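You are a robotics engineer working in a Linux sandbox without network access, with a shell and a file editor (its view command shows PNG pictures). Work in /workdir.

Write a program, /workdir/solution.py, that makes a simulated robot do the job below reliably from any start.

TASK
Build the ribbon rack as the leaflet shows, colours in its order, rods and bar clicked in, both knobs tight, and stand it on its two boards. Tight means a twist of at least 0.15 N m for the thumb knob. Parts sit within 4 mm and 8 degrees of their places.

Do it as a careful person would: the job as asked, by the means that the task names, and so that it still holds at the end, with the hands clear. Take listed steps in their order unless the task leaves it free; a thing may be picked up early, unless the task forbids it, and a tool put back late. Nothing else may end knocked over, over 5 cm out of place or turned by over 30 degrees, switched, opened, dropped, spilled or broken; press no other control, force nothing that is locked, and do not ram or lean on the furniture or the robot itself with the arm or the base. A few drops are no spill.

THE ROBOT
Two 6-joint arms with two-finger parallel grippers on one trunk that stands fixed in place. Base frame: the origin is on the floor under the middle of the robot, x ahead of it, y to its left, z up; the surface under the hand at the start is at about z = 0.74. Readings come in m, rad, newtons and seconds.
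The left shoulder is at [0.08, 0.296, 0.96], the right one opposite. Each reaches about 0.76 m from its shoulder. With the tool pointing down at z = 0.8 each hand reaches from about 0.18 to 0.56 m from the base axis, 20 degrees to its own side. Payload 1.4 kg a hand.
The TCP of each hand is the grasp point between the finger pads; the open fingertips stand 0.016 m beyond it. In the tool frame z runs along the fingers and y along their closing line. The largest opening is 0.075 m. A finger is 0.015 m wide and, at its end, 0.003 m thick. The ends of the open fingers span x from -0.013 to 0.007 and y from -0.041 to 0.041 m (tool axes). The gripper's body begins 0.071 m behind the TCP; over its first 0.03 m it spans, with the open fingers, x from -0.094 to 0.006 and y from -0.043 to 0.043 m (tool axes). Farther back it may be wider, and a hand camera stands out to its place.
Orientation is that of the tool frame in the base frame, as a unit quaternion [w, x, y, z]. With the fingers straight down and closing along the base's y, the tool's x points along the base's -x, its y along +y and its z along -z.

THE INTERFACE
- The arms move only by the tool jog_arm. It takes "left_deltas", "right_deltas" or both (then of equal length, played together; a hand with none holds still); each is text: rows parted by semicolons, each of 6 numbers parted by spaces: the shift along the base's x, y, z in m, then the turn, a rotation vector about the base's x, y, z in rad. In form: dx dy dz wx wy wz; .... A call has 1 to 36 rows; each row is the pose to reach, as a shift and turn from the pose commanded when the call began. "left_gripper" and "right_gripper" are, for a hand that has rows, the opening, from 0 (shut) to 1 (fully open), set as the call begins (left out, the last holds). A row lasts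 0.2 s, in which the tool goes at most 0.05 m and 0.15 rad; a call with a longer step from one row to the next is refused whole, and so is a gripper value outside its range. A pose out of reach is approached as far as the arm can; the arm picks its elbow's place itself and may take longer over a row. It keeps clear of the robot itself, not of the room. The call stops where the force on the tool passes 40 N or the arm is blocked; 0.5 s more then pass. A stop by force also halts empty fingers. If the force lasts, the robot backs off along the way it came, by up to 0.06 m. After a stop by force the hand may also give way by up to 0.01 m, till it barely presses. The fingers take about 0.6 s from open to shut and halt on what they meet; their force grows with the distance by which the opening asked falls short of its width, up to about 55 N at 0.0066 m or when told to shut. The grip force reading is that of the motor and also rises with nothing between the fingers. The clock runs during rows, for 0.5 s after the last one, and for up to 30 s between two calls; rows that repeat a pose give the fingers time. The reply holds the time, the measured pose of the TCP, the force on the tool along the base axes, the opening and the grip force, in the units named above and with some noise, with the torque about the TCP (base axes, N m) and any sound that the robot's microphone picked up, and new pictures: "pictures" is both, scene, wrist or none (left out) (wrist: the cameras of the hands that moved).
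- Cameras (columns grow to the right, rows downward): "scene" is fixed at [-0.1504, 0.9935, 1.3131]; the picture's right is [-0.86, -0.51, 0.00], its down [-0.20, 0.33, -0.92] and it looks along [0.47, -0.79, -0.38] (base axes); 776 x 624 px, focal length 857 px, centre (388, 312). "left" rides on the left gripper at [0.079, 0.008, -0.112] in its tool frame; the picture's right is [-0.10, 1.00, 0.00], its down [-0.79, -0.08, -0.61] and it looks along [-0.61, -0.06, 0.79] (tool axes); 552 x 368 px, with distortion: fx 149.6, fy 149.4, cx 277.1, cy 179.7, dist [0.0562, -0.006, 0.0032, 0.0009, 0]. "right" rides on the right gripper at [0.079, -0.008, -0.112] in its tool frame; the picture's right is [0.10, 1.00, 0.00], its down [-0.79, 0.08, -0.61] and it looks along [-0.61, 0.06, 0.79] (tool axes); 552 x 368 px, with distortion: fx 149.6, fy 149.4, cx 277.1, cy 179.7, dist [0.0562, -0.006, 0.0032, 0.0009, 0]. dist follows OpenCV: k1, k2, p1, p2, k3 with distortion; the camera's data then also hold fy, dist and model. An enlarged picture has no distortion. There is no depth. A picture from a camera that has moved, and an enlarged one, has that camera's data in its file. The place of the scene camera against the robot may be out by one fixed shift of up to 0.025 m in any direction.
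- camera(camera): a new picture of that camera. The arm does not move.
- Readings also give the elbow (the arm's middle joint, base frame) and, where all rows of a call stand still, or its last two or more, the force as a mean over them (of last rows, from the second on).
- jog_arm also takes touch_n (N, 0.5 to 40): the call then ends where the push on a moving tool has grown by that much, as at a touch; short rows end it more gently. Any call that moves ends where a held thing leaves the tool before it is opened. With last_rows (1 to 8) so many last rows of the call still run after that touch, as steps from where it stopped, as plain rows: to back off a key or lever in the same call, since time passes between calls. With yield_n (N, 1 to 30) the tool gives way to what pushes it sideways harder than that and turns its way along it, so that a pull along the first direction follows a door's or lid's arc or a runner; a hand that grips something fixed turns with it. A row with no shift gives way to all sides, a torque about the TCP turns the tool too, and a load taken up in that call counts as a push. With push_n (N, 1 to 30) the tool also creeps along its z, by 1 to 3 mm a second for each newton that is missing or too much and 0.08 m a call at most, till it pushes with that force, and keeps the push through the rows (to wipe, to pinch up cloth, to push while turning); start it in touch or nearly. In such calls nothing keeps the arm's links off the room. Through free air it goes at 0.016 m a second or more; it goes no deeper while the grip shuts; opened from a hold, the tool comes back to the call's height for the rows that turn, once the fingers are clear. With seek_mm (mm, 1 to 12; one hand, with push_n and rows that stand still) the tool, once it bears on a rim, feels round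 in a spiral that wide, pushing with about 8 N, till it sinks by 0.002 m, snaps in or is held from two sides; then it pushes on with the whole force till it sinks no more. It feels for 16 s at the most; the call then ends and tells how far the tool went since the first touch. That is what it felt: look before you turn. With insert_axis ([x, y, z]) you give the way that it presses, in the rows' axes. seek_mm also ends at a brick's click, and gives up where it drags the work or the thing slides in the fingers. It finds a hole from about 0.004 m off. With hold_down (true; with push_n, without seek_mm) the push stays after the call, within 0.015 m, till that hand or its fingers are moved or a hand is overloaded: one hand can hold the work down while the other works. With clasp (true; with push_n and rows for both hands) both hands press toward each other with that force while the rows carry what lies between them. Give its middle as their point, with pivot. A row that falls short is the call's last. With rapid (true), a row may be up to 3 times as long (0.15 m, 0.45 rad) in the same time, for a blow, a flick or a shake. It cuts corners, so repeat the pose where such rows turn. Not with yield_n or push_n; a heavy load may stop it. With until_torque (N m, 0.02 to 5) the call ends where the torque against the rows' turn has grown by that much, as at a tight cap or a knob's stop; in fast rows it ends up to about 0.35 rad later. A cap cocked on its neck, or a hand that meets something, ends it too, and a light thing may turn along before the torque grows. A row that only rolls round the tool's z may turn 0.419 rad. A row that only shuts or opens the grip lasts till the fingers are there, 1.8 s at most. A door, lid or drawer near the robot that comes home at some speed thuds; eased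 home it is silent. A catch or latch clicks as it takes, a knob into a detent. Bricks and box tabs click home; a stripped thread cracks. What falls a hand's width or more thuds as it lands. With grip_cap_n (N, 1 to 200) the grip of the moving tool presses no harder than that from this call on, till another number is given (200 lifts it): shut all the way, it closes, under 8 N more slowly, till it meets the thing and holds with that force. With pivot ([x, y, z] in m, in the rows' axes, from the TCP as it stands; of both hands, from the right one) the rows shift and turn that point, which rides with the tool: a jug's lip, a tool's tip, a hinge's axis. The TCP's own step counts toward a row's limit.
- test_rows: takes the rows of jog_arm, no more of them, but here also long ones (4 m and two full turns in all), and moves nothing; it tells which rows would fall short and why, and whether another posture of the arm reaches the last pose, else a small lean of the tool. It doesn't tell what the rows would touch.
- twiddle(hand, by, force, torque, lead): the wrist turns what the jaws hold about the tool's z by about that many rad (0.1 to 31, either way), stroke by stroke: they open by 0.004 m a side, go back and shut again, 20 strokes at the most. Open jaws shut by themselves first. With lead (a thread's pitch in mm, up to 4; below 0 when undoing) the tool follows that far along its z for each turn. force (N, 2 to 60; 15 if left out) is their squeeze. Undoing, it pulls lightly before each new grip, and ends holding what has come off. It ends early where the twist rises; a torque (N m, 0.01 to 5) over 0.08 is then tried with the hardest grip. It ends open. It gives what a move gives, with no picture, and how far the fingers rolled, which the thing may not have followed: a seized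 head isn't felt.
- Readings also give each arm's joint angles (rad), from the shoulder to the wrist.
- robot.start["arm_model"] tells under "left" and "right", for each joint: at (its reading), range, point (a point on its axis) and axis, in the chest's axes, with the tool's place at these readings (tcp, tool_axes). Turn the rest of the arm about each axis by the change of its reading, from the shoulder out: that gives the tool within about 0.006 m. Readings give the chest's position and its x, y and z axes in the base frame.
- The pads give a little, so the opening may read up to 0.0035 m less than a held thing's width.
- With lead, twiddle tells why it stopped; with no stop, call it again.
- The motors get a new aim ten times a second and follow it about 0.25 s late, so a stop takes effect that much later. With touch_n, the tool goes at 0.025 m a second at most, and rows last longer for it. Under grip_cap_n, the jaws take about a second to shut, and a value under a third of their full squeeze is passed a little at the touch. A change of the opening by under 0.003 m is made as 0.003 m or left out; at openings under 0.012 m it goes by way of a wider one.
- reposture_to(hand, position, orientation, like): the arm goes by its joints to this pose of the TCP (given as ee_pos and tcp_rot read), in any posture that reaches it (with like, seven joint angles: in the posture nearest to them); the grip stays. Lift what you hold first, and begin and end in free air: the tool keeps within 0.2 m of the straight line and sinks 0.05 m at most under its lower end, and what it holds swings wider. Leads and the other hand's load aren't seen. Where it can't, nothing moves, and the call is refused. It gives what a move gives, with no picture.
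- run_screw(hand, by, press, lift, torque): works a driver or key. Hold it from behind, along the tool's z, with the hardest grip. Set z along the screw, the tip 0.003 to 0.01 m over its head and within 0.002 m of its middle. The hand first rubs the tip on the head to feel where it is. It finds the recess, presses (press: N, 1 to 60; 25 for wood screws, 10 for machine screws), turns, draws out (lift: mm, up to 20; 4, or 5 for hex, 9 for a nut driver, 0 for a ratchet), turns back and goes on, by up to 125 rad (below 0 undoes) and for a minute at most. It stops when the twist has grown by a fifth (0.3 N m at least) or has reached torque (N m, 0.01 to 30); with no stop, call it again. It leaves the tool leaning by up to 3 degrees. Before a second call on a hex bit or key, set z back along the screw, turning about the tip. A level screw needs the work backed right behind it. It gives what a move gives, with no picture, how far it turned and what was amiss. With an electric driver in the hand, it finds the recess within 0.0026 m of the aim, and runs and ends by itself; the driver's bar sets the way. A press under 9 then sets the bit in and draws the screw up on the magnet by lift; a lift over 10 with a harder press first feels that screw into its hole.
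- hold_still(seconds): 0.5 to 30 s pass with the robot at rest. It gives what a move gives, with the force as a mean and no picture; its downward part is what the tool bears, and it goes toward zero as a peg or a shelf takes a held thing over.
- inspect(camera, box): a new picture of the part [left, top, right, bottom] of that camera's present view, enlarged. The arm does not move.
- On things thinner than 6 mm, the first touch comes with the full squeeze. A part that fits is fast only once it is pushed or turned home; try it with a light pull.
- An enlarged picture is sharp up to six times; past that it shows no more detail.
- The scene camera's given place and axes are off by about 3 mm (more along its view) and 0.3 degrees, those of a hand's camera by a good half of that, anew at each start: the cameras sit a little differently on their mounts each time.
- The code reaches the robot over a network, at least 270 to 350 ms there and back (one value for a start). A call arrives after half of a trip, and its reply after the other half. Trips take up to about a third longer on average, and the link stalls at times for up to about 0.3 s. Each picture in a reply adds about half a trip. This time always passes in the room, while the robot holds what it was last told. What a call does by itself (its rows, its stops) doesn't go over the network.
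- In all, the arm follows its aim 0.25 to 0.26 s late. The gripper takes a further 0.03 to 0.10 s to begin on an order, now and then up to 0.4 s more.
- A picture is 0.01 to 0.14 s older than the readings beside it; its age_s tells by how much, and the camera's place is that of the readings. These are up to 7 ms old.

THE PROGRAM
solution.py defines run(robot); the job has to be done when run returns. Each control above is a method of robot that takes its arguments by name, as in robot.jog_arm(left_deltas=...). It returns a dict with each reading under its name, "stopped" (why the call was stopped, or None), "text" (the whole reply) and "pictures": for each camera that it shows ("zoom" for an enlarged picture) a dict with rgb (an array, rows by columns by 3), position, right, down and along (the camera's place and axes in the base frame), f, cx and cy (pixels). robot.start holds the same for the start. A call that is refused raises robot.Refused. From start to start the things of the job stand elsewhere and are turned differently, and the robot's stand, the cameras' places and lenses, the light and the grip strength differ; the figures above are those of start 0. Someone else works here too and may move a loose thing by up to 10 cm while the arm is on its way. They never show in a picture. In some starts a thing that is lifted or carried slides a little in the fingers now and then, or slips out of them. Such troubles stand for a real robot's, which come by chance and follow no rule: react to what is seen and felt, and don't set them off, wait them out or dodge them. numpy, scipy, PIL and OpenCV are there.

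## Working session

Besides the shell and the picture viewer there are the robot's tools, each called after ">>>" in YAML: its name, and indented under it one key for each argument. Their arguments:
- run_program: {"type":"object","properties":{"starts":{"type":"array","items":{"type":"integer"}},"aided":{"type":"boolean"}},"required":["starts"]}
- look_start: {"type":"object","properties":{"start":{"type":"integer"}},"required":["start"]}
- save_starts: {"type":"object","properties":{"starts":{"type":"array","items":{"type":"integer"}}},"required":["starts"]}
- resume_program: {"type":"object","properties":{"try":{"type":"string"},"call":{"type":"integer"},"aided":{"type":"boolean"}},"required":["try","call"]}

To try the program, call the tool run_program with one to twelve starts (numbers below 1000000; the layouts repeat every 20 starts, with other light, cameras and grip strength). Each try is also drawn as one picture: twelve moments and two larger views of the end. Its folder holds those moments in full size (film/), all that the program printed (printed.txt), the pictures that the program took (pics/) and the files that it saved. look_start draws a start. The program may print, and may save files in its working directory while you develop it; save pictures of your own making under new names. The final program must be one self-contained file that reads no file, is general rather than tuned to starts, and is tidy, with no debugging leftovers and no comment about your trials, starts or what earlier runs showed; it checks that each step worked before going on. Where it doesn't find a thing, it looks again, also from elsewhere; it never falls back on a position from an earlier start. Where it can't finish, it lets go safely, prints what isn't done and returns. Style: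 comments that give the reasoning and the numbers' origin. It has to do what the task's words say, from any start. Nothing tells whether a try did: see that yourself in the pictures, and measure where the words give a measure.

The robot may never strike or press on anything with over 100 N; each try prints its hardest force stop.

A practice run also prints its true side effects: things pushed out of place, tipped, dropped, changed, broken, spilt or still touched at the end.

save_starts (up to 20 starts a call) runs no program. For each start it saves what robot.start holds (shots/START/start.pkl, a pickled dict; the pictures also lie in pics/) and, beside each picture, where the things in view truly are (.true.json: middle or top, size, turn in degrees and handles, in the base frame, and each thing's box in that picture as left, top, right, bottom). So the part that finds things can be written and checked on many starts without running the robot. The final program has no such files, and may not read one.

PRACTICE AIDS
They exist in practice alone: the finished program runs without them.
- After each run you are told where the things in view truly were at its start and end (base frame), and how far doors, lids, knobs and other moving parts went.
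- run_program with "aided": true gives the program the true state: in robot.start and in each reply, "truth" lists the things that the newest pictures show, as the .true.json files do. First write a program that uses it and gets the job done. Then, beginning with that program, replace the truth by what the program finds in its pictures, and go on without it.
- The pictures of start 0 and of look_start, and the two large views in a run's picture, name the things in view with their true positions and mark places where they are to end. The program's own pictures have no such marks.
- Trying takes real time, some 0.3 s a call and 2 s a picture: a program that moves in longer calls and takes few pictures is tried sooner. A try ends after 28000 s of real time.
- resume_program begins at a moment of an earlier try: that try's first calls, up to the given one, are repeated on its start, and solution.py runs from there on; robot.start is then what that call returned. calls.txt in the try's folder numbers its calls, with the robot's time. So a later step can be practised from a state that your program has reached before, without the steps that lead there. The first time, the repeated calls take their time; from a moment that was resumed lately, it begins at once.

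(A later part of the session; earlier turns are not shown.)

>>> run_program:
  starts: [102,103,104,105,107,109,110,111,115,117,118,121]
  aided: false

```text
start 102: the program ran to its end; ended at 1578 s after 621 calls; force stops 0; side effects: none; picture: runs/039_start102/film.png
truly, at the start (base frame, m): rack end board middle [0.512, 0.006, 0.747], turned -83.0 degrees; closing board middle [0.397, -0.19, 0.751], turned -90.0 degrees; ribbon roll middle [0.391, 0.151, 0.753], turned -91.0 degrees; ribbon roll middle [0.556, 0.232, 0.755], turned -91.0 degrees; ribbon roll middle [0.31, 0.237, 0.756], turned -91.0 degrees; ribbon roll middle [0.473, 0.15, 0.757], turned -91.0 degrees; ribbon roll middle [0.392, 0.235, 0.757], turned -91.0 degrees; ribbon roll middle [0.309, 0.153, 0.756], turned -91.0 degrees; ribbon roll middle [0.474, 0.234, 0.755], turned -91.0 degrees; ribbon roll middle [0.555, 0.148, 0.753], turned -91.0 degrees; reel rod middle [0.543, -0.227, 0.81], turned -90.0 degrees; thumb knob middle [0.476, -0.271, 0.751], turned 93.0 degrees; reel rod middle [0.543, -0.282, 0.81], turned -90.0 degrees; thumb knob middle [0.347, -0.383, 0.747], turned 63.0 degrees; guide bar middle [0.543, -0.172, 0.804], turned -90.0 degrees; reel tray middle [0.432, 0.192, 0.745], turned -91.0 degrees
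truly, at the end (base frame, m): rack end board middle [0.325, 0.063, 0.77], turned 9.0 degrees; closing board middle [0.326, -0.043, 0.769], turned 176.0 degrees; ribbon roll middle [0.309, 0.047, 0.772], turned -179.0 degrees; ribbon roll middle [0.309, 0.027, 0.772], turned -179.0 degrees; ribbon roll middle [0.31, 0.004, 0.772], turned -178.0 degrees; ribbon roll middle [0.311, -0.021, 0.772], turned -179.0 degrees; ribbon roll middle [0.375, 0.044, 0.772], turned -179.0 degrees; ribbon roll middle [0.376, 0.02, 0.772], turned 13.0 degrees; ribbon roll middle [0.376, -0.003, 0.772], turned -179.0 degrees; ribbon roll middle [0.377, -0.023, 0.772], turned -179.0 degrees; reel rod middle [0.31, 0.004, 0.772], turned 1.0 degrees; thumb knob middle [0.377, -0.056, 0.773], turned -179.0 degrees; reel rod middle [0.376, 0.005, 0.773], turned 1.0 degrees; thumb knob middle [0.311, -0.057, 0.772], turned 1.0 degrees; guide bar middle [0.258, 0.009, 0.772], turned 1.0 degrees; rod tray middle [0.431, -0.227, 0.749], turned -90.0 degrees
The rack is built and stands on its boards.

start 103: the program ran to its end; ended at 1663 s after 656 calls; force stops 0; side effects: none; picture: runs/039_start103/film.png
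truly, at the start (base frame, m): rack end board middle [0.451, 0.091, 0.747], turned 31.0 degrees; closing board middle [0.361, -0.098, 0.751], turned -90.0 degrees; ribbon roll middle [0.361, 0.251, 0.753], turned -87.0 degrees; ribbon roll middle [0.52, 0.344, 0.755], turned -87.0 degrees; ribbon roll middle [0.274, 0.33, 0.756], turned -87.0 degrees; ribbon roll middle [0.443, 0.255, 0.757], turned -87.0 degrees; ribbon roll middle [0.356, 0.335, 0.757], turned -87.0 degrees; ribbon roll middle [0.279, 0.246, 0.756], turned -87.0 degrees; ribbon roll middle [0.438, 0.339, 0.755], turned -87.0 degrees; ribbon roll middle [0.524, 0.26, 0.753], turned -87.0 degrees; reel rod middle [0.506, -0.135, 0.81], turned -90.0 degrees; thumb knob middle [0.331, -0.195, 0.751], turned 126.0 degrees; reel rod middle [0.506, -0.19, 0.81], turned -90.0 degrees; thumb knob middle [0.457, -0.189, 0.751], turned -172.0 degrees; guide bar middle [0.507, -0.08, 0.804], turned -90.0 degrees; reel tray middle [0.399, 0.295, 0.745], turned -87.0 degrees
truly, at the end (base frame, m): rack end board middle [0.318, 0.092, 0.77], turned 3.0 degrees; closing board middle [0.316, -0.014, 0.77], turned 177.0 degrees; ribbon roll middle [0.301, 0.076, 0.772], turned 179.0 degrees; ribbon roll middle [0.301, 0.056, 0.772], turned 179.0 degrees; ribbon roll middle [0.301, 0.033, 0.772], turned 179.0 degrees; ribbon roll middle [0.301, 0.008, 0.772], turned 179.0 degrees; ribbon roll middle [0.368, 0.071, 0.772], turned 179.0 degrees; ribbon roll middle [0.367, 0.046, 0.772], turned -1.0 degrees; ribbon roll middle [0.367, 0.023, 0.772], turned 179.0 degrees; ribbon roll middle [0.366, 0.003, 0.772], turned 179.0 degrees; reel rod middle [0.301, 0.033, 0.773], turned -1.0 degrees; thumb knob middle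 [0.366, -0.029, 0.773], turned 179.0 degrees; reel rod middle [0.367, 0.032, 0.773], turned -1.0 degrees; thumb knob middle [0.3, -0.028, 0.772], turned 179.0 degrees; guide bar middle [0.249, 0.04, 0.772], turned -1.0 degrees; reel tray middle [0.399, 0.295, 0.745], turned -87.0 degrees
The rack is built and stands on its boards.

start 104: the program ran to its end; ended at 1660 s after 637 calls; force stops 0; side effects: none; picture: runs/039_start104/film.png
truly, at the start (base frame, m): rack end board middle [0.466, 0.024, 0.747], turned -104.0 degrees; closing board middle [0.364, -0.124, 0.751], turned -96.0 degrees; ribbon roll middle [0.346, 0.18, 0.753], turned -87.0 degrees; ribbon roll middle [0.505, 0.273, 0.755], turned -87.0 degrees; ribbon roll middle [0.26, 0.259, 0.756], turned -87.0 degrees; ribbon roll middle [0.428, 0.184, 0.757], turned -87.0 degrees; ribbon roll middle [0.342, 0.264, 0.757], turned -87.0 degrees; ribbon roll middle [0.264, 0.175, 0.756], turned -87.0 degrees; ribbon roll middle [0.424, 0.268, 0.755], turned -87.0 degrees; ribbon roll middle [0.51, 0.189, 0.753], turned -87.0 degrees; reel rod middle [0.505, -0.175, 0.81], turned -96.0 degrees; thumb knob middle [0.358, -0.264, 0.747], turned 175.0 degrees; reel rod middle [0.5, -0.23, 0.81], turned -96.0 degrees; thumb knob middle [0.551, -0.317, 0.747], turned -179.0 degrees; guide bar middle [0.511, -0.12, 0.804], turned -96.0 degrees; reel tray middle [0.385, 0.224, 0.745], turned -87.0 degrees
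truly, at the end (base frame, m): rack end board middle [0.311, 0.074, 0.769], turned 25.0 degrees; closing board middle [0.31, -0.032, 0.769], turned 177.0 degrees; ribbon roll middle [0.294, 0.058, 0.771], turned 179.0 degrees; ribbon roll middle [0.295, 0.038, 0.771], turned 179.0 degrees; ribbon roll middle [0.294, 0.015, 0.771], turned -1.0 degrees; ribbon roll middle [0.294, -0.01, 0.771], turned 179.0 degrees; ribbon roll middle [0.36, 0.053, 0.771], turned 179.0 degrees; ribbon roll middle [0.36, 0.028, 0.771], turned 179.0 degrees; ribbon roll middle [0.36, 0.005, 0.771], turned 179.0 degrees; ribbon roll middle [0.359, -0.015, 0.772], turned 179.0 degrees; reel rod middle [0.36, 0.014, 0.772], turned -1.0 degrees; thumb knob middle [0.359, -0.047, 0.772], turned 179.0 degrees; reel rod middle [0.294, 0.015, 0.772], turned -1.0 degrees; thumb knob middle [0.293, -0.046, 0.772], turned 179.0 degrees; guide bar middle [0.242, 0.022, 0.772], turned -1.0 degrees; reel tray middle [0.385, 0.224, 0.745], turned -87.0 degrees
The rack is built and stands on its boards.

start 105: the program ran to its end; ended at 1601 s after 621 calls; force stops 0; side effects: none; picture: runs/039_start105/film.png
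truly, at the start (base frame, m): rack end board middle [0.422, -0.087, 0.747], turned -11.0 degrees; closing board middle [0.308, -0.26, 0.751], turned -87.0 degrees; ribbon roll middle [0.298, 0.083, 0.753], turned -93.0 degrees; ribbon roll middle [0.466, 0.159, 0.755], turned -93.0 degrees; ribbon roll middle [0.22, 0.171, 0.756], turned -93.0 degrees; ribbon roll middle [0.379, 0.079, 0.757], turned -93.0 degrees; ribbon roll middle [0.302, 0.167, 0.757], turned -93.0 degrees; ribbon roll middle [0.216, 0.087, 0.756], turned -93.0 degrees; ribbon roll middle [0.384, 0.163, 0.755], turned -93.0 degrees; ribbon roll middle [0.461, 0.075, 0.753], turned -93.0 degrees; reel rod middle [0.456, -0.289, 0.81], turned -87.0 degrees; thumb knob middle [0.5, -0.434, 0.747], turned -170.0 degrees; reel rod middle [0.459, -0.344, 0.81], turned -87.0 degrees; thumb knob middle [0.306, -0.444, 0.747], turned 31.0 degrees; guide bar middle [0.453, -0.234, 0.804], turned -87.0 degrees; reel tray middle [0.341, 0.123, 0.745], turned -93.0 degrees
truly, at the end (base frame, m): rack end board middle [0.323, 0.001, 0.769], turned 7.0 degrees; closing board middle [0.326, -0.105, 0.77], turned 179.0 degrees; ribbon roll middle [0.308, -0.015, 0.772], turned 1.0 degrees; ribbon roll middle [0.308, -0.035, 0.772], turned -179.0 degrees; ribbon roll middle [0.308, -0.058, 0.772], turned -179.0 degrees; ribbon roll middle [0.309, -0.083, 0.772], turned 1.0 degrees; ribbon roll middle [0.374, -0.018, 0.772], turned -179.0 degrees; ribbon roll middle [0.374, -0.043, 0.772], turned -179.0 degrees; ribbon roll middle [0.375, -0.066, 0.772], turned -179.0 degrees; ribbon roll middle [0.375, -0.086, 0.772], turned -179.0 degrees; reel rod middle [0.309, -0.059, 0.772], turned 1.0 degrees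; thumb knob middle [0.31, -0.12, 0.772], turned -179.0 degrees; reel rod middle [0.375, -0.057, 0.773], turned 1.0 degrees; thumb knob middle [0.376, -0.118, 0.773], turned -179.0 degrees; guide bar middle [0.257, -0.053, 0.772], turned 1.0 degrees; rod tray middle [0.344, -0.295, 0.749], turned -87.0 degrees
The rack is built and stands on its boards.

start 107: the program ran to its end; ended at 1562 s after 616 calls; force stops 0; side effects: none; picture: runs/039_start107/film.png
truly, at the start (base frame, m): rack end board middle [0.41, 0.03, 0.747], turned 171.0 degrees; closing board middle [0.335, -0.159, 0.751], turned -93.0 degrees; ribbon roll middle [0.295, 0.19, 0.753], turned -88.0 degrees; ribbon roll middle [0.456, 0.279, 0.755], turned -88.0 degrees; ribbon roll middle [0.21, 0.271, 0.756], turned -88.0 degrees; ribbon roll middle [0.377, 0.192, 0.757], turned -88.0 degrees; ribbon roll middle [0.292, 0.273, 0.757], turned -88.0 degrees; ribbon roll middle [0.213, 0.187, 0.756], turned -88.0 degrees; ribbon roll middle [0.374, 0.276, 0.755], turned -88.0 degrees; ribbon roll middle [0.459, 0.195, 0.753], turned -88.0 degrees; reel rod middle [0.479, -0.202, 0.81], turned -93.0 degrees; thumb knob middle [0.361, -0.333, 0.747], turned -68.0 degrees; reel rod middle [0.477, -0.257, 0.81], turned -93.0 degrees; thumb knob middle [0.297, -0.339, 0.747], turned -79.0 degrees; guide bar middle [0.482, -0.147, 0.804], turned -93.0 degrees; reel tray middle [0.335, 0.233, 0.745], turned -88.0 degrees
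truly, at the end (base frame, m): rack end board middle [0.33, 0.068, 0.77], turned 6.0 degrees; closing board middle [0.334, -0.038, 0.769], turned -180.0 degrees; ribbon roll middle [0.315, 0.052, 0.772], turned 2.0 degrees; ribbon roll middle [0.315, 0.032, 0.772], turned -178.0 degrees; ribbon roll middle [0.316, 0.009, 0.772], turned -178.0 degrees; ribbon roll middle [0.317, -0.016, 0.772], turned -178.0 degrees; ribbon roll middle [0.381, 0.05, 0.772], turned 2.0 degrees; ribbon roll middle [0.382, 0.025, 0.772], turned 2.0 degrees; ribbon roll middle [0.382, 0.002, 0.772], turned -178.0 degrees; ribbon roll middle [0.383, -0.018, 0.772], turned -178.0 degrees; reel rod middle [0.382, 0.011, 0.773], turned 2.0 degrees; thumb knob middle [0.318, -0.053, 0.772], turned 2.0 degrees; reel rod middle [0.316, 0.008, 0.773], turned 2.0 degrees; thumb knob middle [0.384, -0.05, 0.773], turned -178.0 degrees; guide bar middle [0.264, 0.013, 0.772], turned 2.0 degrees; thumb nut middle [0.457, 0.563, 0.75], turned -90.0 degrees
The rack is built and stands on its boards.

start 109: the program ran to its end; ended at 1520 s after 605 calls; force stops 0; side effects: none; picture: runs/039_start109/film.png
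truly, at the start (base frame, m): rack end board middle [0.344, -0.082, 0.747], turned 95.0 degrees; closing board middle [0.29, -0.206, 0.751], turned -88.0 degrees; ribbon roll middle [0.3, 0.141, 0.753], turned -93.0 degrees; ribbon roll middle [0.468, 0.217, 0.755], turned -93.0 degrees; ribbon roll middle [0.222, 0.229, 0.756], turned -93.0 degrees; ribbon roll middle [0.382, 0.137, 0.757], turned -93.0 degrees; ribbon roll middle [0.304, 0.225, 0.757], turned -93.0 degrees; ribbon roll middle [0.218, 0.145, 0.756], turned -93.0 degrees; ribbon roll middle [0.386, 0.221, 0.755], turned -93.0 degrees; ribbon roll middle [0.463, 0.133, 0.753], turned -93.0 degrees; reel rod middle [0.437, -0.238, 0.81], turned -88.0 degrees; thumb knob middle [0.516, -0.335, 0.747], turned 115.0 degrees; reel rod middle [0.439, -0.293, 0.81], turned -88.0 degrees; thumb knob middle [0.352, -0.377, 0.747], turned -24.0 degrees; guide bar middle [0.435, -0.183, 0.804], turned -88.0 degrees; rod tray middle [0.325, -0.242, 0.749], turned -88.0 degrees
truly, at the end (base frame, m): rack end board middle [0.312, 0.06, 0.769], turned 21.0 degrees; closing board middle [0.313, -0.046, 0.769], turned 179.0 degrees; ribbon roll middle [0.296, 0.044, 0.771], turned 180.0 degrees; ribbon roll middle [0.296, 0.024, 0.771], turned -180.0 degrees; ribbon roll middle [0.296, 0.001, 0.771], turned -180.0 degrees; ribbon roll middle [0.296, -0.024, 0.771], turned -180.0 degrees; ribbon roll middle [0.362, 0.04, 0.772], turned -179.0 degrees; ribbon roll middle [0.362, 0.015, 0.772], turned 0.0 degrees; ribbon roll middle [0.362, -0.008, 0.772], turned -180.0 degrees; ribbon roll middle [0.362, -0.028, 0.772], turned -180.0 degrees; reel rod middle [0.296, 0.001, 0.772], turned 0.0 degrees; thumb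 knob middle [0.296, -0.06, 0.772], turned -180.0 degrees; reel rod middle [0.362, 0.001, 0.772], turned 0.0 degrees; thumb knob middle [0.362, -0.06, 0.772], turned 0.0 degrees; guide bar middle [0.244, 0.007, 0.772], turned 0.0 degrees; thumb nut middle [0.457, 0.513, 0.75], turned -90.0 degrees
The rack is built and stands on its boards.

start 110: the program ran to its end; ended at 1577 s after 624 calls; force stops 0; side effects: none; picture: runs/039_start110/film.png
truly, at the start (base frame, m): rack end board middle [0.296, -0.037, 0.747], turned -49.0 degrees; closing board middle [0.308, -0.187, 0.751], turned -90.0 degrees; ribbon roll middle [0.314, 0.119, 0.753], turned -87.0 degrees; ribbon roll middle [0.474, 0.21, 0.755], turned -87.0 degrees; ribbon roll middle [0.228, 0.199, 0.756], turned -87.0 degrees; ribbon roll middle [0.396, 0.123, 0.757], turned -87.0 degrees; ribbon roll middle [0.31, 0.203, 0.757], turned -87.0 degrees; ribbon roll middle [0.232, 0.115, 0.756], turned -87.0 degrees; ribbon roll middle [0.392, 0.207, 0.755], turned -87.0 degrees; ribbon roll middle [0.478, 0.126, 0.753], turned -87.0 degrees; reel rod middle [0.454, -0.225, 0.81], turned -90.0 degrees; thumb knob middle [0.237, -0.28, 0.751], turned -61.0 degrees; reel rod middle [0.453, -0.28, 0.81], turned -90.0 degrees; thumb knob middle [0.36, -0.405, 0.747], turned -65.0 degrees; guide bar middle [0.454, -0.17, 0.804], turned -90.0 degrees; rod tray middle [0.342, -0.225, 0.749], turned -90.0 degrees
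truly, at the end (base frame, m): rack end board middle [0.32, 0.04, 0.769], turned 90.0 degrees; closing board middle [0.322, -0.066, 0.769], turned 101.0 degrees; ribbon roll middle [0.305, 0.024, 0.771], turned 3.0 degrees; ribbon roll middle [0.305, 0.004, 0.771], turned -180.0 degrees; ribbon roll middle [0.305, -0.019, 0.771], turned -179.0 degrees; ribbon roll middle [0.305, -0.044, 0.771], turned 179.0 degrees; ribbon roll middle [0.371, 0.02, 0.771], turned 9.0 degrees; ribbon roll middle [0.371, -0.005, 0.771], turned 1.0 degrees; ribbon roll middle [0.371, -0.029, 0.771], turned -180.0 degrees; ribbon roll middle [0.372, -0.049, 0.771], turned -180.0 degrees; reel rod middle [0.305, -0.02, 0.772], turned 1.0 degrees; thumb knob middle [0.306, -0.081, 0.771], turned 0.0 degrees; reel rod middle [0.371, -0.019, 0.772], turned 1.0 degrees; thumb knob middle [0.372, -0.08, 0.771], turned 1.0 degrees; guide bar middle [0.253, -0.014, 0.772], turned 1.0 degrees; thumb nut middle [0.457, 0.513, 0.75], turned -90.0 degrees
The rack is built and stands on its boards.

start 111: the program ran to its end; ended at 1609 s after 631 calls; force stops 0; side effects: none; picture: runs/039_start111/film.png
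truly, at the start (base frame, m): rack end board middle [0.294, -0.083, 0.747], turned -38.0 degrees; closing board middle [0.311, -0.268, 0.751], turned -90.0 degrees; ribbon roll middle [0.312, 0.082, 0.753], turned -87.0 degrees; ribbon roll middle [0.472, 0.173, 0.755], turned -87.0 degrees; ribbon roll middle [0.226, 0.162, 0.756], turned -87.0 degrees; ribbon roll middle [0.394, 0.086, 0.757], turned -87.0 degrees; ribbon roll middle [0.308, 0.166, 0.757], turned -87.0 degrees; ribbon roll middle [0.23, 0.078, 0.756], turned -87.0 degrees; ribbon roll middle [0.39, 0.169, 0.755], turned -87.0 degrees; ribbon roll middle [0.476, 0.089, 0.753], turned -87.0 degrees; reel rod middle [0.457, -0.305, 0.81], turned -90.0 degrees; thumb knob middle [0.319, -0.436, 0.747], turned 54.0 degrees; reel rod middle [0.457, -0.36, 0.81], turned -90.0 degrees; thumb knob middle [0.234, -0.45, 0.747], turned 58.0 degrees; guide bar middle [0.457, -0.25, 0.804], turned -90.0 degrees; reel tray middle [0.351, 0.126, 0.745], turned -87.0 degrees
truly, at the end (base frame, m): rack end board middle [0.312, -0.003, 0.769], turned 17.0 degrees; closing board middle [0.311, -0.109, 0.769], turned 178.0 degrees; ribbon roll middle [0.296, -0.019, 0.771], turned -1.0 degrees; ribbon roll middle [0.296, -0.039, 0.771], turned 179.0 degrees; ribbon roll middle [0.296, -0.062, 0.771], turned 179.0 degrees; ribbon roll middle [0.295, -0.087, 0.771], turned 179.0 degrees; ribbon roll middle [0.362, -0.024, 0.771], turned 179.0 degrees; ribbon roll middle [0.362, -0.049, 0.772], turned -1.0 degrees; ribbon roll middle [0.361, -0.072, 0.772], turned 179.0 degrees; ribbon roll middle [0.361, -0.092, 0.772], turned 179.0 degrees; reel rod middle [0.362, -0.063, 0.772], turned -1.0 degrees; thumb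 knob middle [0.361, -0.124, 0.772], turned 179.0 degrees; reel rod middle [0.296, -0.062, 0.772], turned -1.0 degrees; thumb knob middle [0.295, -0.123, 0.772], turned 179.0 degrees; guide bar middle [0.244, -0.055, 0.772], turned -1.0 degrees; rod tray middle [0.345, -0.305, 0.749], turned -90.0 degrees
The rack is built and stands on its boards.

start 115: the program ran to its end; ended at 2157 s after 848 calls; force stops 0; side effects: none; picture: runs/039_start115/film.png
truly, at the start (base frame, m): rack end board middle [0.404, -0.039, 0.747], turned 79.0 degrees; closing board middle [0.348, -0.168, 0.751], turned -88.0 degrees; ribbon roll middle [0.356, 0.223, 0.753], turned -83.0 degrees; ribbon roll middle [0.508, 0.326, 0.755], turned -83.0 degrees; ribbon roll middle [0.264, 0.296, 0.756], turned -83.0 degrees; ribbon roll middle [0.437, 0.233, 0.757], turned -83.0 degrees; ribbon roll middle [0.345, 0.306, 0.757], turned -83.0 degrees; ribbon roll middle [0.274, 0.212, 0.756], turned -83.0 degrees; ribbon roll middle [0.427, 0.316, 0.755], turned -83.0 degrees; ribbon roll middle [0.518, 0.243, 0.753], turned -83.0 degrees; reel rod middle [0.495, -0.199, 0.81], turned -88.0 degrees; thumb knob middle [0.322, -0.24, 0.751], turned -128.0 degrees; reel rod middle [0.497, -0.254, 0.81], turned -88.0 degrees; thumb knob middle [0.358, -0.369, 0.747], turned 111.0 degrees; guide bar middle [0.493, -0.144, 0.804], turned -88.0 degrees; reel tray middle [0.391, 0.269, 0.745], turned -83.0 degrees
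truly, at the end (base frame, m): rack end board middle [0.328, 0.066, 0.769], turned 8.0 degrees; closing board middle [0.328, -0.04, 0.769], turned 178.0 degrees; ribbon roll middle [0.312, 0.05, 0.772], turned -179.0 degrees; ribbon roll middle [0.312, 0.03, 0.772], turned -179.0 degrees; ribbon roll middle [0.312, 0.007, 0.772], turned 1.0 degrees; ribbon roll middle [0.313, -0.018, 0.772], turned -179.0 degrees; ribbon roll middle [0.378, 0.047, 0.772], turned -179.0 degrees; ribbon roll middle [0.378, 0.022, 0.772], turned 1.0 degrees; ribbon roll middle [0.379, -0.002, 0.772], turned -179.0 degrees; ribbon roll middle [0.378, -0.022, 0.772], turned -179.0 degrees; reel rod middle [0.378, 0.008, 0.773], turned 1.0 degrees; thumb knob middle [0.379, -0.053, 0.772], turned -179.0 degrees; reel rod middle [0.312, 0.007, 0.772], turned 1.0 degrees; thumb knob middle [0.313, -0.054, 0.772], turned -179.0 degrees; guide bar middle [0.26, 0.013, 0.772], turned 1.0 degrees; reel tray middle [0.391, 0.269, 0.745], turned -83.0 degrees
While clicking the guide bar into the bar hole: the guide bar did not find its hole.
While clicking the guide bar into the bar hole: the guide bar did not click in.
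While clicking the guide bar into the bar hole: the teal board is not where it was.
While clicking the guide bar into the bar hole: the guide bar lies oddly in the fingers.
While clicking the guide bar into the bar hole: the guide bar lies oddly in the fingers.
While clicking the guide bar into the bar hole: the guide bar lies oddly in the fingers.
While clicking the guide bar into the bar hole: the guide bar lies oddly in the fingers.
While screwing a knob onto the middle rod: the knob is not in the fingers.
The rack is built and stands on its boards.

start 117: the program ran to its end; ended at 1504 s after 597 calls; force stops 0; side effects: none; picture: runs/039_start117/film.png
truly, at the start (base frame, m): rack end board middle [0.42, 0.005, 0.747], turned -1.0 degrees; closing board middle [0.361, -0.218, 0.751], turned -90.0 degrees; ribbon roll middle [0.361, 0.176, 0.753], turned -87.0 degrees; ribbon roll middle [0.52, 0.268, 0.755], turned -87.0 degrees; ribbon roll middle [0.274, 0.255, 0.756], turned -87.0 degrees; ribbon roll middle [0.442, 0.18, 0.757], turned -87.0 degrees; ribbon roll middle [0.356, 0.26, 0.757], turned -87.0 degrees; ribbon roll middle [0.279, 0.172, 0.756], turned -87.0 degrees; ribbon roll middle [0.438, 0.264, 0.755], turned -87.0 degrees; ribbon roll middle [0.524, 0.184, 0.753], turned -87.0 degrees; reel rod middle [0.507, -0.255, 0.81], turned -90.0 degrees; thumb knob middle [0.489, -0.392, 0.747], turned -138.0 degrees; reel rod middle [0.507, -0.31, 0.81], turned -90.0 degrees; thumb knob middle [0.314, -0.276, 0.751], turned -29.0 degrees; guide bar middle [0.507, -0.2, 0.804], turned -90.0 degrees; reel tray middle [0.399, 0.22, 0.745], turned -87.0 degrees
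truly, at the end (base frame, m): rack end board middle [0.308, 0.066, 0.769], turned 90.0 degrees; closing board middle [0.311, -0.04, 0.769], turned 151.0 degrees; ribbon roll middle [0.292, 0.05, 0.771], turned -179.0 degrees; ribbon roll middle [0.293, 0.03, 0.771], turned -179.0 degrees; ribbon roll middle [0.293, 0.007, 0.771], turned -179.0 degrees; ribbon roll middle [0.294, -0.018, 0.771], turned -179.0 degrees; ribbon roll middle [0.358, 0.047, 0.771], turned -179.0 degrees; ribbon roll middle [0.359, 0.022, 0.771], turned -179.0 degrees; ribbon roll middle [0.359, -0.001, 0.771], turned -179.0 degrees; ribbon roll middle [0.36, -0.021, 0.771], turned -179.0 degrees; reel rod middle [0.359, 0.008, 0.772], turned 1.0 degrees; thumb knob middle [0.36, -0.053, 0.772], turned 2.0 degrees; reel rod middle [0.293, 0.006, 0.772], turned 1.0 degrees; thumb knob middle [0.294, -0.054, 0.772], turned 1.0 degrees; guide bar middle [0.241, 0.012, 0.772], turned 1.0 degrees; rod tray middle [0.395, -0.255, 0.749], turned -90.0 degrees
The rack is built and stands on its boards.

start 118: the program ran to its end; ended at 1544 s after 604 calls; force stops 0; side effects: none; picture: runs/039_start118/film.png
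truly, at the start (base frame, m): rack end board middle [0.548, -0.035, 0.747], turned -139.0 degrees; closing board middle [0.385, -0.213, 0.751], turned -86.0 degrees; ribbon roll middle [0.407, 0.152, 0.753], turned -84.0 degrees; ribbon roll middle [0.562, 0.252, 0.755], turned -84.0 degrees; ribbon roll middle [0.317, 0.227, 0.756], turned -84.0 degrees; ribbon roll middle [0.489, 0.16, 0.757], turned -84.0 degrees; ribbon roll middle [0.399, 0.235, 0.757], turned -84.0 degrees; ribbon roll middle [0.326, 0.143, 0.756], turned -84.0 degrees; ribbon roll middle [0.48, 0.243, 0.755], turned -84.0 degrees; ribbon roll middle [0.57, 0.168, 0.753], turned -84.0 degrees; reel rod middle [0.533, -0.241, 0.81], turned -86.0 degrees; thumb knob middle [0.396, -0.27, 0.751], turned -94.0 degrees; reel rod middle [0.537, -0.296, 0.81], turned -86.0 degrees; thumb knob middle [0.408, -0.319, 0.751], turned 17.0 degrees; guide bar middle [0.53, -0.186, 0.804], turned -86.0 degrees; rod tray middle [0.422, -0.248, 0.749], turned -86.0 degrees
truly, at the end (base frame, m): rack end board middle [0.319, 0.059, 0.769], turned 89.0 degrees; closing board middle [0.32, -0.047, 0.769], turned 96.0 degrees; ribbon roll middle [0.303, 0.042, 0.771], turned 177.0 degrees; ribbon roll middle [0.303, 0.022, 0.771], turned 180.0 degrees; ribbon roll middle [0.303, -0.001, 0.771], turned 22.0 degrees; ribbon roll middle [0.303, -0.026, 0.771], turned 180.0 degrees; ribbon roll middle [0.368, 0.039, 0.771], turned 179.0 degrees; ribbon roll middle [0.369, 0.014, 0.771], turned 179.0 degrees; ribbon roll middle [0.369, -0.009, 0.771], turned 180.0 degrees; ribbon roll middle [0.369, -0.029, 0.771], turned 180.0 degrees; reel rod middle [0.303, -0.001, 0.772], turned 1.0 degrees; thumb knob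 middle [0.303, -0.062, 0.771], turned 1.0 degrees; reel rod middle [0.369, -0.001, 0.772], turned 0.0 degrees; thumb knob middle [0.369, -0.062, 0.771], turned -177.0 degrees; guide bar middle [0.251, 0.005, 0.772], turned 0.0 degrees; rod tray middle [0.421, -0.248, 0.749], turned -86.0 degrees
While laying the teal board: the teal board is not in the fingers.
The rack is built and stands on its boards.

start 121: the program ran to its end; ended at 1615 s after 634 calls; force stops 0; side effects: none; picture: runs/039_start121/film.png
truly, at the start (base frame, m): rack end board middle [0.475, -0.083, 0.747], turned 115.0 degrees; closing board middle [0.375, -0.253, 0.751], turned -92.0 degrees; ribbon roll middle [0.366, 0.083, 0.753], turned -90.0 degrees; ribbon roll middle [0.53, 0.167, 0.755], turned -90.0 degrees; ribbon roll middle [0.284, 0.167, 0.756], turned -90.0 degrees; ribbon roll middle [0.448, 0.083, 0.757], turned -90.0 degrees; ribbon roll middle [0.366, 0.167, 0.757], turned -90.0 degrees; ribbon roll middle [0.284, 0.083, 0.756], turned -90.0 degrees; ribbon roll middle [0.448, 0.167, 0.755], turned -90.0 degrees; ribbon roll middle [0.53, 0.083, 0.753], turned -90.0 degrees; reel rod middle [0.52, -0.295, 0.81], turned -92.0 degrees; thumb knob middle [0.501, -0.438, 0.747], turned -62.0 degrees; reel rod middle [0.518, -0.35, 0.81], turned -92.0 degrees; thumb knob middle [0.464, -0.338, 0.751], turned 87.0 degrees; guide bar middle [0.522, -0.24, 0.804], turned -92.0 degrees; rod tray middle [0.408, -0.291, 0.749], turned -92.0 degrees
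truly, at the end (base frame, m): rack end board middle [0.316, 0.006, 0.769], turned 15.0 degrees; closing board middle [0.318, -0.1, 0.769], turned 179.0 degrees; ribbon roll middle [0.3, -0.01, 0.772], turned -179.0 degrees; ribbon roll middle [0.3, -0.03, 0.772], turned -179.0 degrees; ribbon roll middle [0.301, -0.053, 0.772], turned -179.0 degrees; ribbon roll middle [0.302, -0.078, 0.771], turned -162.0 degrees; ribbon roll middle [0.366, -0.013, 0.772], turned -179.0 degrees; ribbon roll middle [0.367, -0.038, 0.772], turned 1.0 degrees; ribbon roll middle [0.367, -0.061, 0.772], turned -179.0 degrees; ribbon roll middle [0.368, -0.081, 0.772], turned -179.0 degrees; reel rod middle [0.301, -0.054, 0.772], turned 1.0 degrees; thumb knob middle [0.302, -0.115, 0.772], turned 1.0 degrees; reel rod middle [0.367, -0.052, 0.772], turned 1.0 degrees; thumb knob middle [0.368, -0.113, 0.772], turned -179.0 degrees; guide bar middle [0.249, -0.048, 0.772], turned 1.0 degrees; rod tray middle [0.408, -0.291, 0.749], turned -92.0 degrees
The rack is built and stands on its boards.
```

```bash
cd /workdir; ls runs/039_start115/pics | grep png | sed -n 1,130p | tr '\n' ' '; echo; awk '$1>=45 && $1<=300 {printf "%s:%s%s ", $1, (p?sprintf("%.1f",$2-p):"-"), substr($4,1,1)} {p=$2}' runs/039_start115/calls.txt
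```

```text
000_left.png 000_right.png 000_scene.png 002_zoom.png 005_zoom.png 006_left.png 007_zoom.png 008_zoom.png 009_zoom.png 010_zoom.png 011_zoom.png 012_zoom.png 013_zoom.png 015_zoom.png 016_zoom.png 017_zoom.png 018_right.png 019_zoom.png 020_zoom.png 021_zoom.png 022_zoom.png 024_zoom.png 025_zoom.png 026_zoom.png 027_zoom.png 032_zoom.png 036_zoom.png 041_zoom.png 042_zoom.png 045_zoom.png 053_zoom.png 059_zoom.png 063_zoom.png 067_zoom.png 071_zoom.png 079_zoom.png 082_zoom.png 086_zoom.png 092_zoom.png 095_zoom.png 096_zoom.png 097_zoom.png 099_zoom.png 100_zoom.png 103_zoom.png 110_zoom.png 114_zoom.png 117_zoom.png 121_zoom.png 124_zoom.png 128_zoom.png 131_zoom.png 134_zoom.png 138_zoom.png 141_zoom.png 145_zoom.png 148_zoom.png 152_zoom.png 155_zoom.png 156_zoom.png 158_zoom.png 159_zoom.png 160_zoom.png 161_zoom.png 162_zoom.png 166_zoom.png 167_zoom.png 171_zoom.png 175_zoom.png 178_zoom.png 182_zoom.png 185_zoom.png 189_zoom.png 200_zoom.png 203_zoom.png 204_zoom.png 205_zoom.png 206_zoom.png 207_zoom.png 208_zoom.png 209_zoom.png 218_left.png 219_zoom.png 222_right.png 223_zoom.png 226_left.png 227_zoom.png 228_zoom.png 230_right.png 231_zoom.png 232_zoom.png 233_zoom.png 234_zoom.png 237_zoom.png 239_zoom.png 243_zoom.png 247_zoom.png 248_zoom.png 249_zoom.png 250_zoom.png 251_zoom.png 252_zoom.png 253_zoom.png 254_zoom.png 258_zoom.png 259_zoom.png 267_right.png 268_zoom.png 269_zoom.png 272_zoom.png 277_zoom.png 279_zoom.png 282_zoom.png 283_zoom.png 287_zoom.png 293_zoom.png 297_zoom.png 300_zoom.png 303_zoom.png 306_zoom.png 308_zoom.png 309_zoom.png 310_zoom.png 313_zoom.png 314_zoom.png 316_zoom.png 324_zoom.png 325_zoom.png 329_zoom.png 332_zoom.png 
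45:8.1j 46:1.6j 47:0.4i 48:4.0j 49:4.2j 50:0.3i 51:2.0j 52:2.2j 53:0.4i 54:8.4j 55:1.6j 56:0.4i 57:5.5j 58:1.6j 59:1.7j 60:1.1j 61:2.0j 62:0.4i 63:7.2j 64:0.4i 65:3.9j 66:6.3j 67:0.3i 68:3.9j 69:1.3j 70:2.2j 71:7.0j 72:0.3i 73:5.5j 74:0.4i 75:0.5i 76:0.7i 77:4.1j 78:0.4i 79:0.6i 80:3.9j 81:0.4i 82:3.9j 83:3.6j 84:3.7j 85:3.4j 86:1.7j 87:0.3i 88:3.8j 89:1.6j 90:0.4i 91:3.6j 92:1.6j 93:0.3i 94:3.5j 95:1.7j 96:0.3i 97:3.5j 98:1.6j 99:0.4i 100:3.7j 101:1.6j 102:0.4i 103:3.7j 104:1.6j 105:0.3i 106:3.6j 107:1.6j 108:0.3i 109:3.7j 110:1.7j 111:0.3i 112:3.8j 113:1.6j 114:0.4i 115:3.7j 116:1.7j 117:0.3i 118:3.7j 119:1.8j 120:0.3i 121:3.6j 122:1.6j 123:0.4i 124:1.8j 125:2.1j 126:0.4i 127:0.5i 128:5.6j 129:0.3i 130:0.7i 131:0.6i 132:0.6i 133:0.6i 134:4.3j 135:3.7j 136:0.3i 137:0.6i 138:3.9j 139:3.6j 140:0.4i 141:4.0j 142:3.4j 143:1.7j 144:0.3i 145:3.5j 146:1.7j 147:0.4i 148:3.7j 149:1.6j 150:0.4i 151:3.7j 152:1.6j 153:0.3i 154:3.7j 155:1.7j 156:0.3i 157:3.5j 158:3.5j 159:4.4j 160:3.1j 161:3.0j 162:1.5j 163:8.0j 164:1.5j 165:2.5j 166:0.3i 167:5.2j 168:0.5i 169:0.6i 170:0.5i 171:0.6i 172:0.6i 173:0.6i 174:0.7i 175:3.6j 176:4.7j 177:1.8j 178:1.1j 179:2.2j 180:5.8j 181:5.3j 182:0.3c 183:0.6i 184:5.8j 185:5.5j 186:0.4c 187:0.8i 188:6.3j 189:0.5c 190:1.1i 191:2.4i 192:7.0j 193:0.4c 194:0.9i 195:2.8i 196:2.4i 197:4.4i 198:9.1j 199:0.3i 200:9.3j 201:0.3i 202:4.0j 203:5.0j 204:0.4i 205:3.9j 206:1.2j 207:2.3j 208:0.3i 209:0.6i 210:0.6i 211:0.7i 212:0.6i 213:0.7i 214:0.6i 215:0.7i 216:8.5j 217:2.0j 218:0.3i 219:0.6i 220:3.6j 221:8.6j 222:1.7j 223:1.3j 224:2.2j 225:5.3j 226:0.4c 227:0.9i 228:2.6i 229:8.2j 230:4.9j 231:0.4i 232:11.1j 233:8.1j 234:2.1j 235:0.4i 236:4.5j 237:0.4i 238:1.4j 239:2.3j 240:0.3i 241:1.5i 242:8.4j 243:2.4j 244:0.3i 245:5.8j 246:1.6j 247:1.9j 248:1.3j 249:1.8j 250:0.3i 251:7.8j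 252:7.7j 253:0.3i 254:4.0j 255:4.2j 256:0.3i 257:1.5j 258:2.3j 259:0.3i 260:8.4j 261:2.1j 262:0.3i 263:5.5j 264:0.4i 265:0.6i 266:0.6i 267:4.1j 268:0.4i 269:0.6i 270:3.9j 271:0.3i 272:3.8j 273:3.2j 274:4.0j 275:2.7j 276:5.1j 277:1.2j 278:2.4j 279:0.4i 280:0.7i 281:8.6j 282:1.3j 283:0.3i 284:3.9j 285:8.6j 286:0.4i 287:3.9j 288:1.7j 289:2.3j 290:0.3i 291:5.2j 292:0.3i 293:5.4j 294:1.7j 295:1.6j 296:1.2j 297:3.4j 298:0.3i 299:7.6j 300:0.3i 
```

View /workdir/runs/039_start115/film.png

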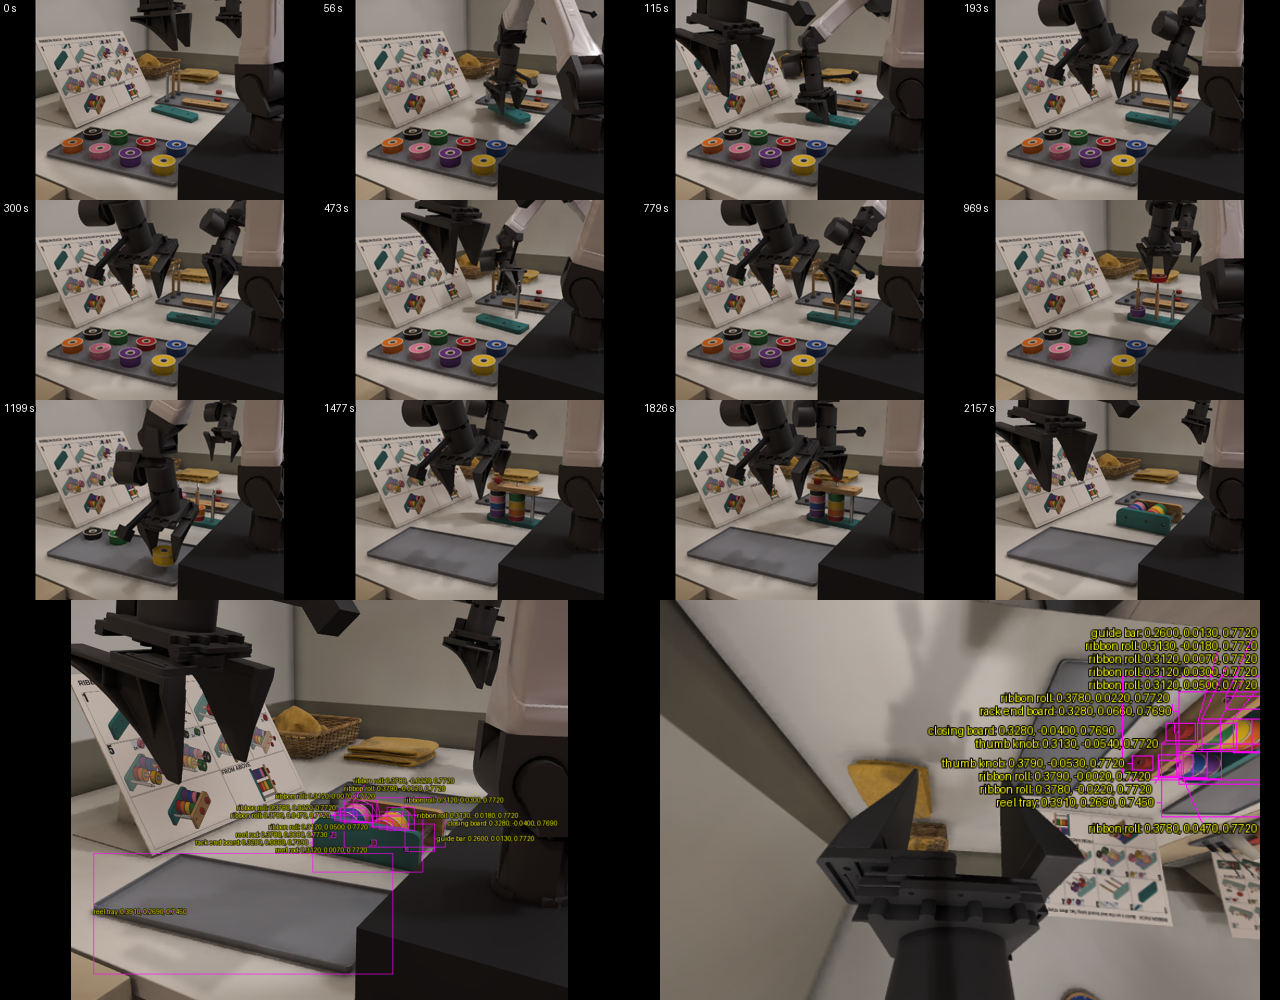

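```bash
cd /workdir && cat > w/mf.py <<'E'
import sys,glob,cv2,numpy as np
r,k=sys.argv[1],int(sys.argv[2]); tiles=[]
for n in sys.argv[3:]:
    im=cv2.resize(cv2.imread(glob.glob(f'/workdir/runs/{r}/pics/{int(n):03d}_*.png')[0]),(552,368)); cv2.putText(im,n,(2,16),0,.6,(0,255,255),2); tiles.append(im)
tiles+=[tiles[0]*0]*(-len(tiles)%k)
cv2.imwrite('/workdir/w/m.png',np.vstack([np.hstack(tiles[i:i+k]) for i in range(0,len(tiles),k)]))
E
python w/mf.py 039_start115 3 82 86 92 95 96 97 99 100 103 110 114 117
```

```text
(no output)
```

View /workdir/w/m.png

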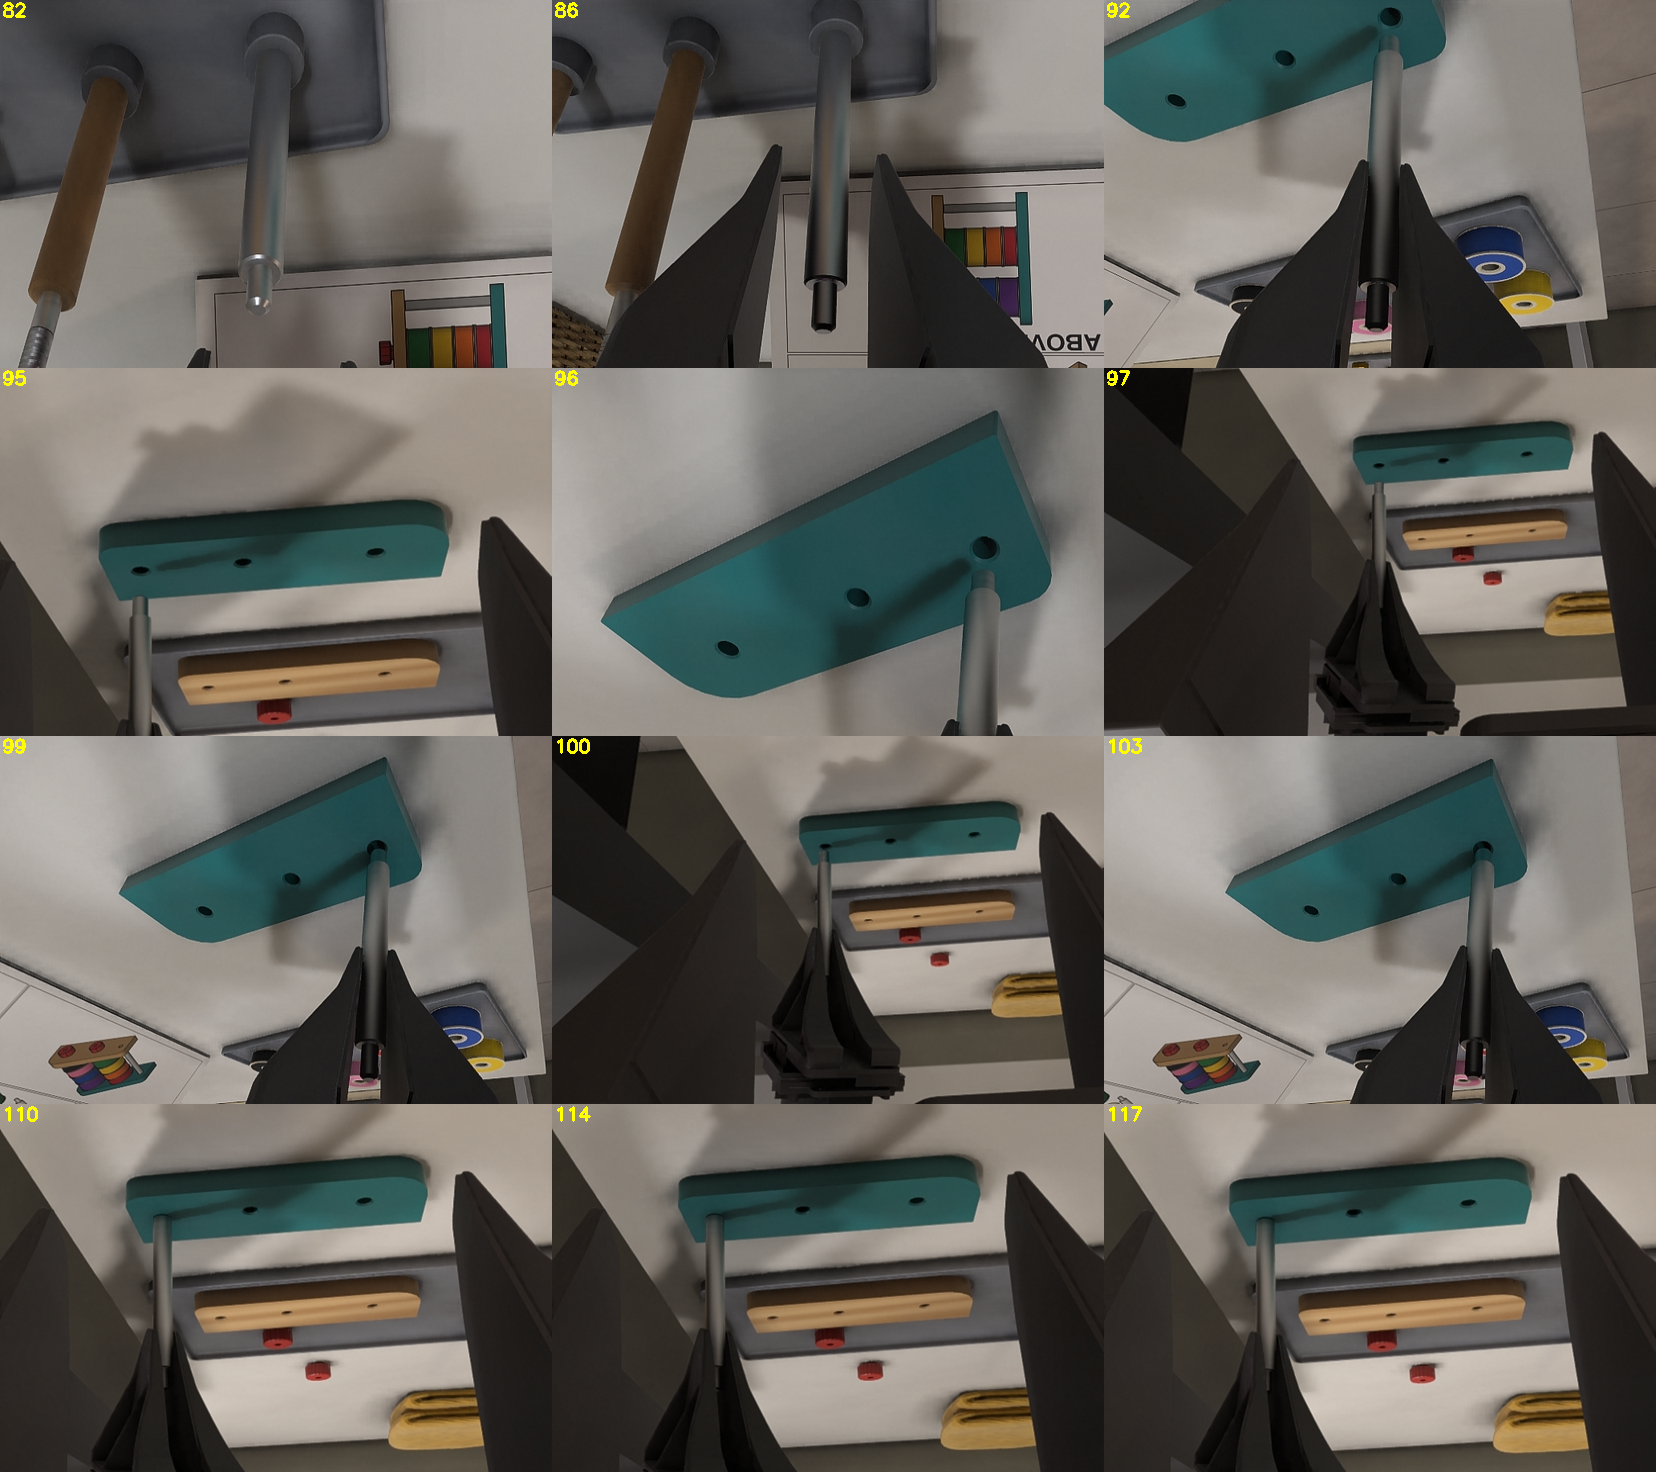

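```bash
cd /workdir && python - <<'E'
import cv2,glob,numpy as np
t=[]
for n,(x,y) in [(100,(272,120)),(110,(162,115)),(121,(162,115)),(134,(162,115)),(152,(162,115))]:
    im=cv2.imread(glob.glob(f'runs/039_start115/pics/{n:03d}_*.png')[0]); im=cv2.resize(im,(552,368))
    c=cv2.resize(im[y-35:y+145,x-45:x+45],None,fx=3.6,fy=3.6,interpolation=cv2.INTER_CUBIC); c=np.clip(c*1.6,0,255).astype(np.uint8); cv2.putText(c,str(n),(2,16),0,.6,(0,255,255),2); t.append(c)
cv2.imwrite('w/m2.png',np.hstack(t))
E
python w/mf.py 039_start115 3 155 156 158 160 162 166 167 171 175 189 200 203
```

```text
(no output)
```

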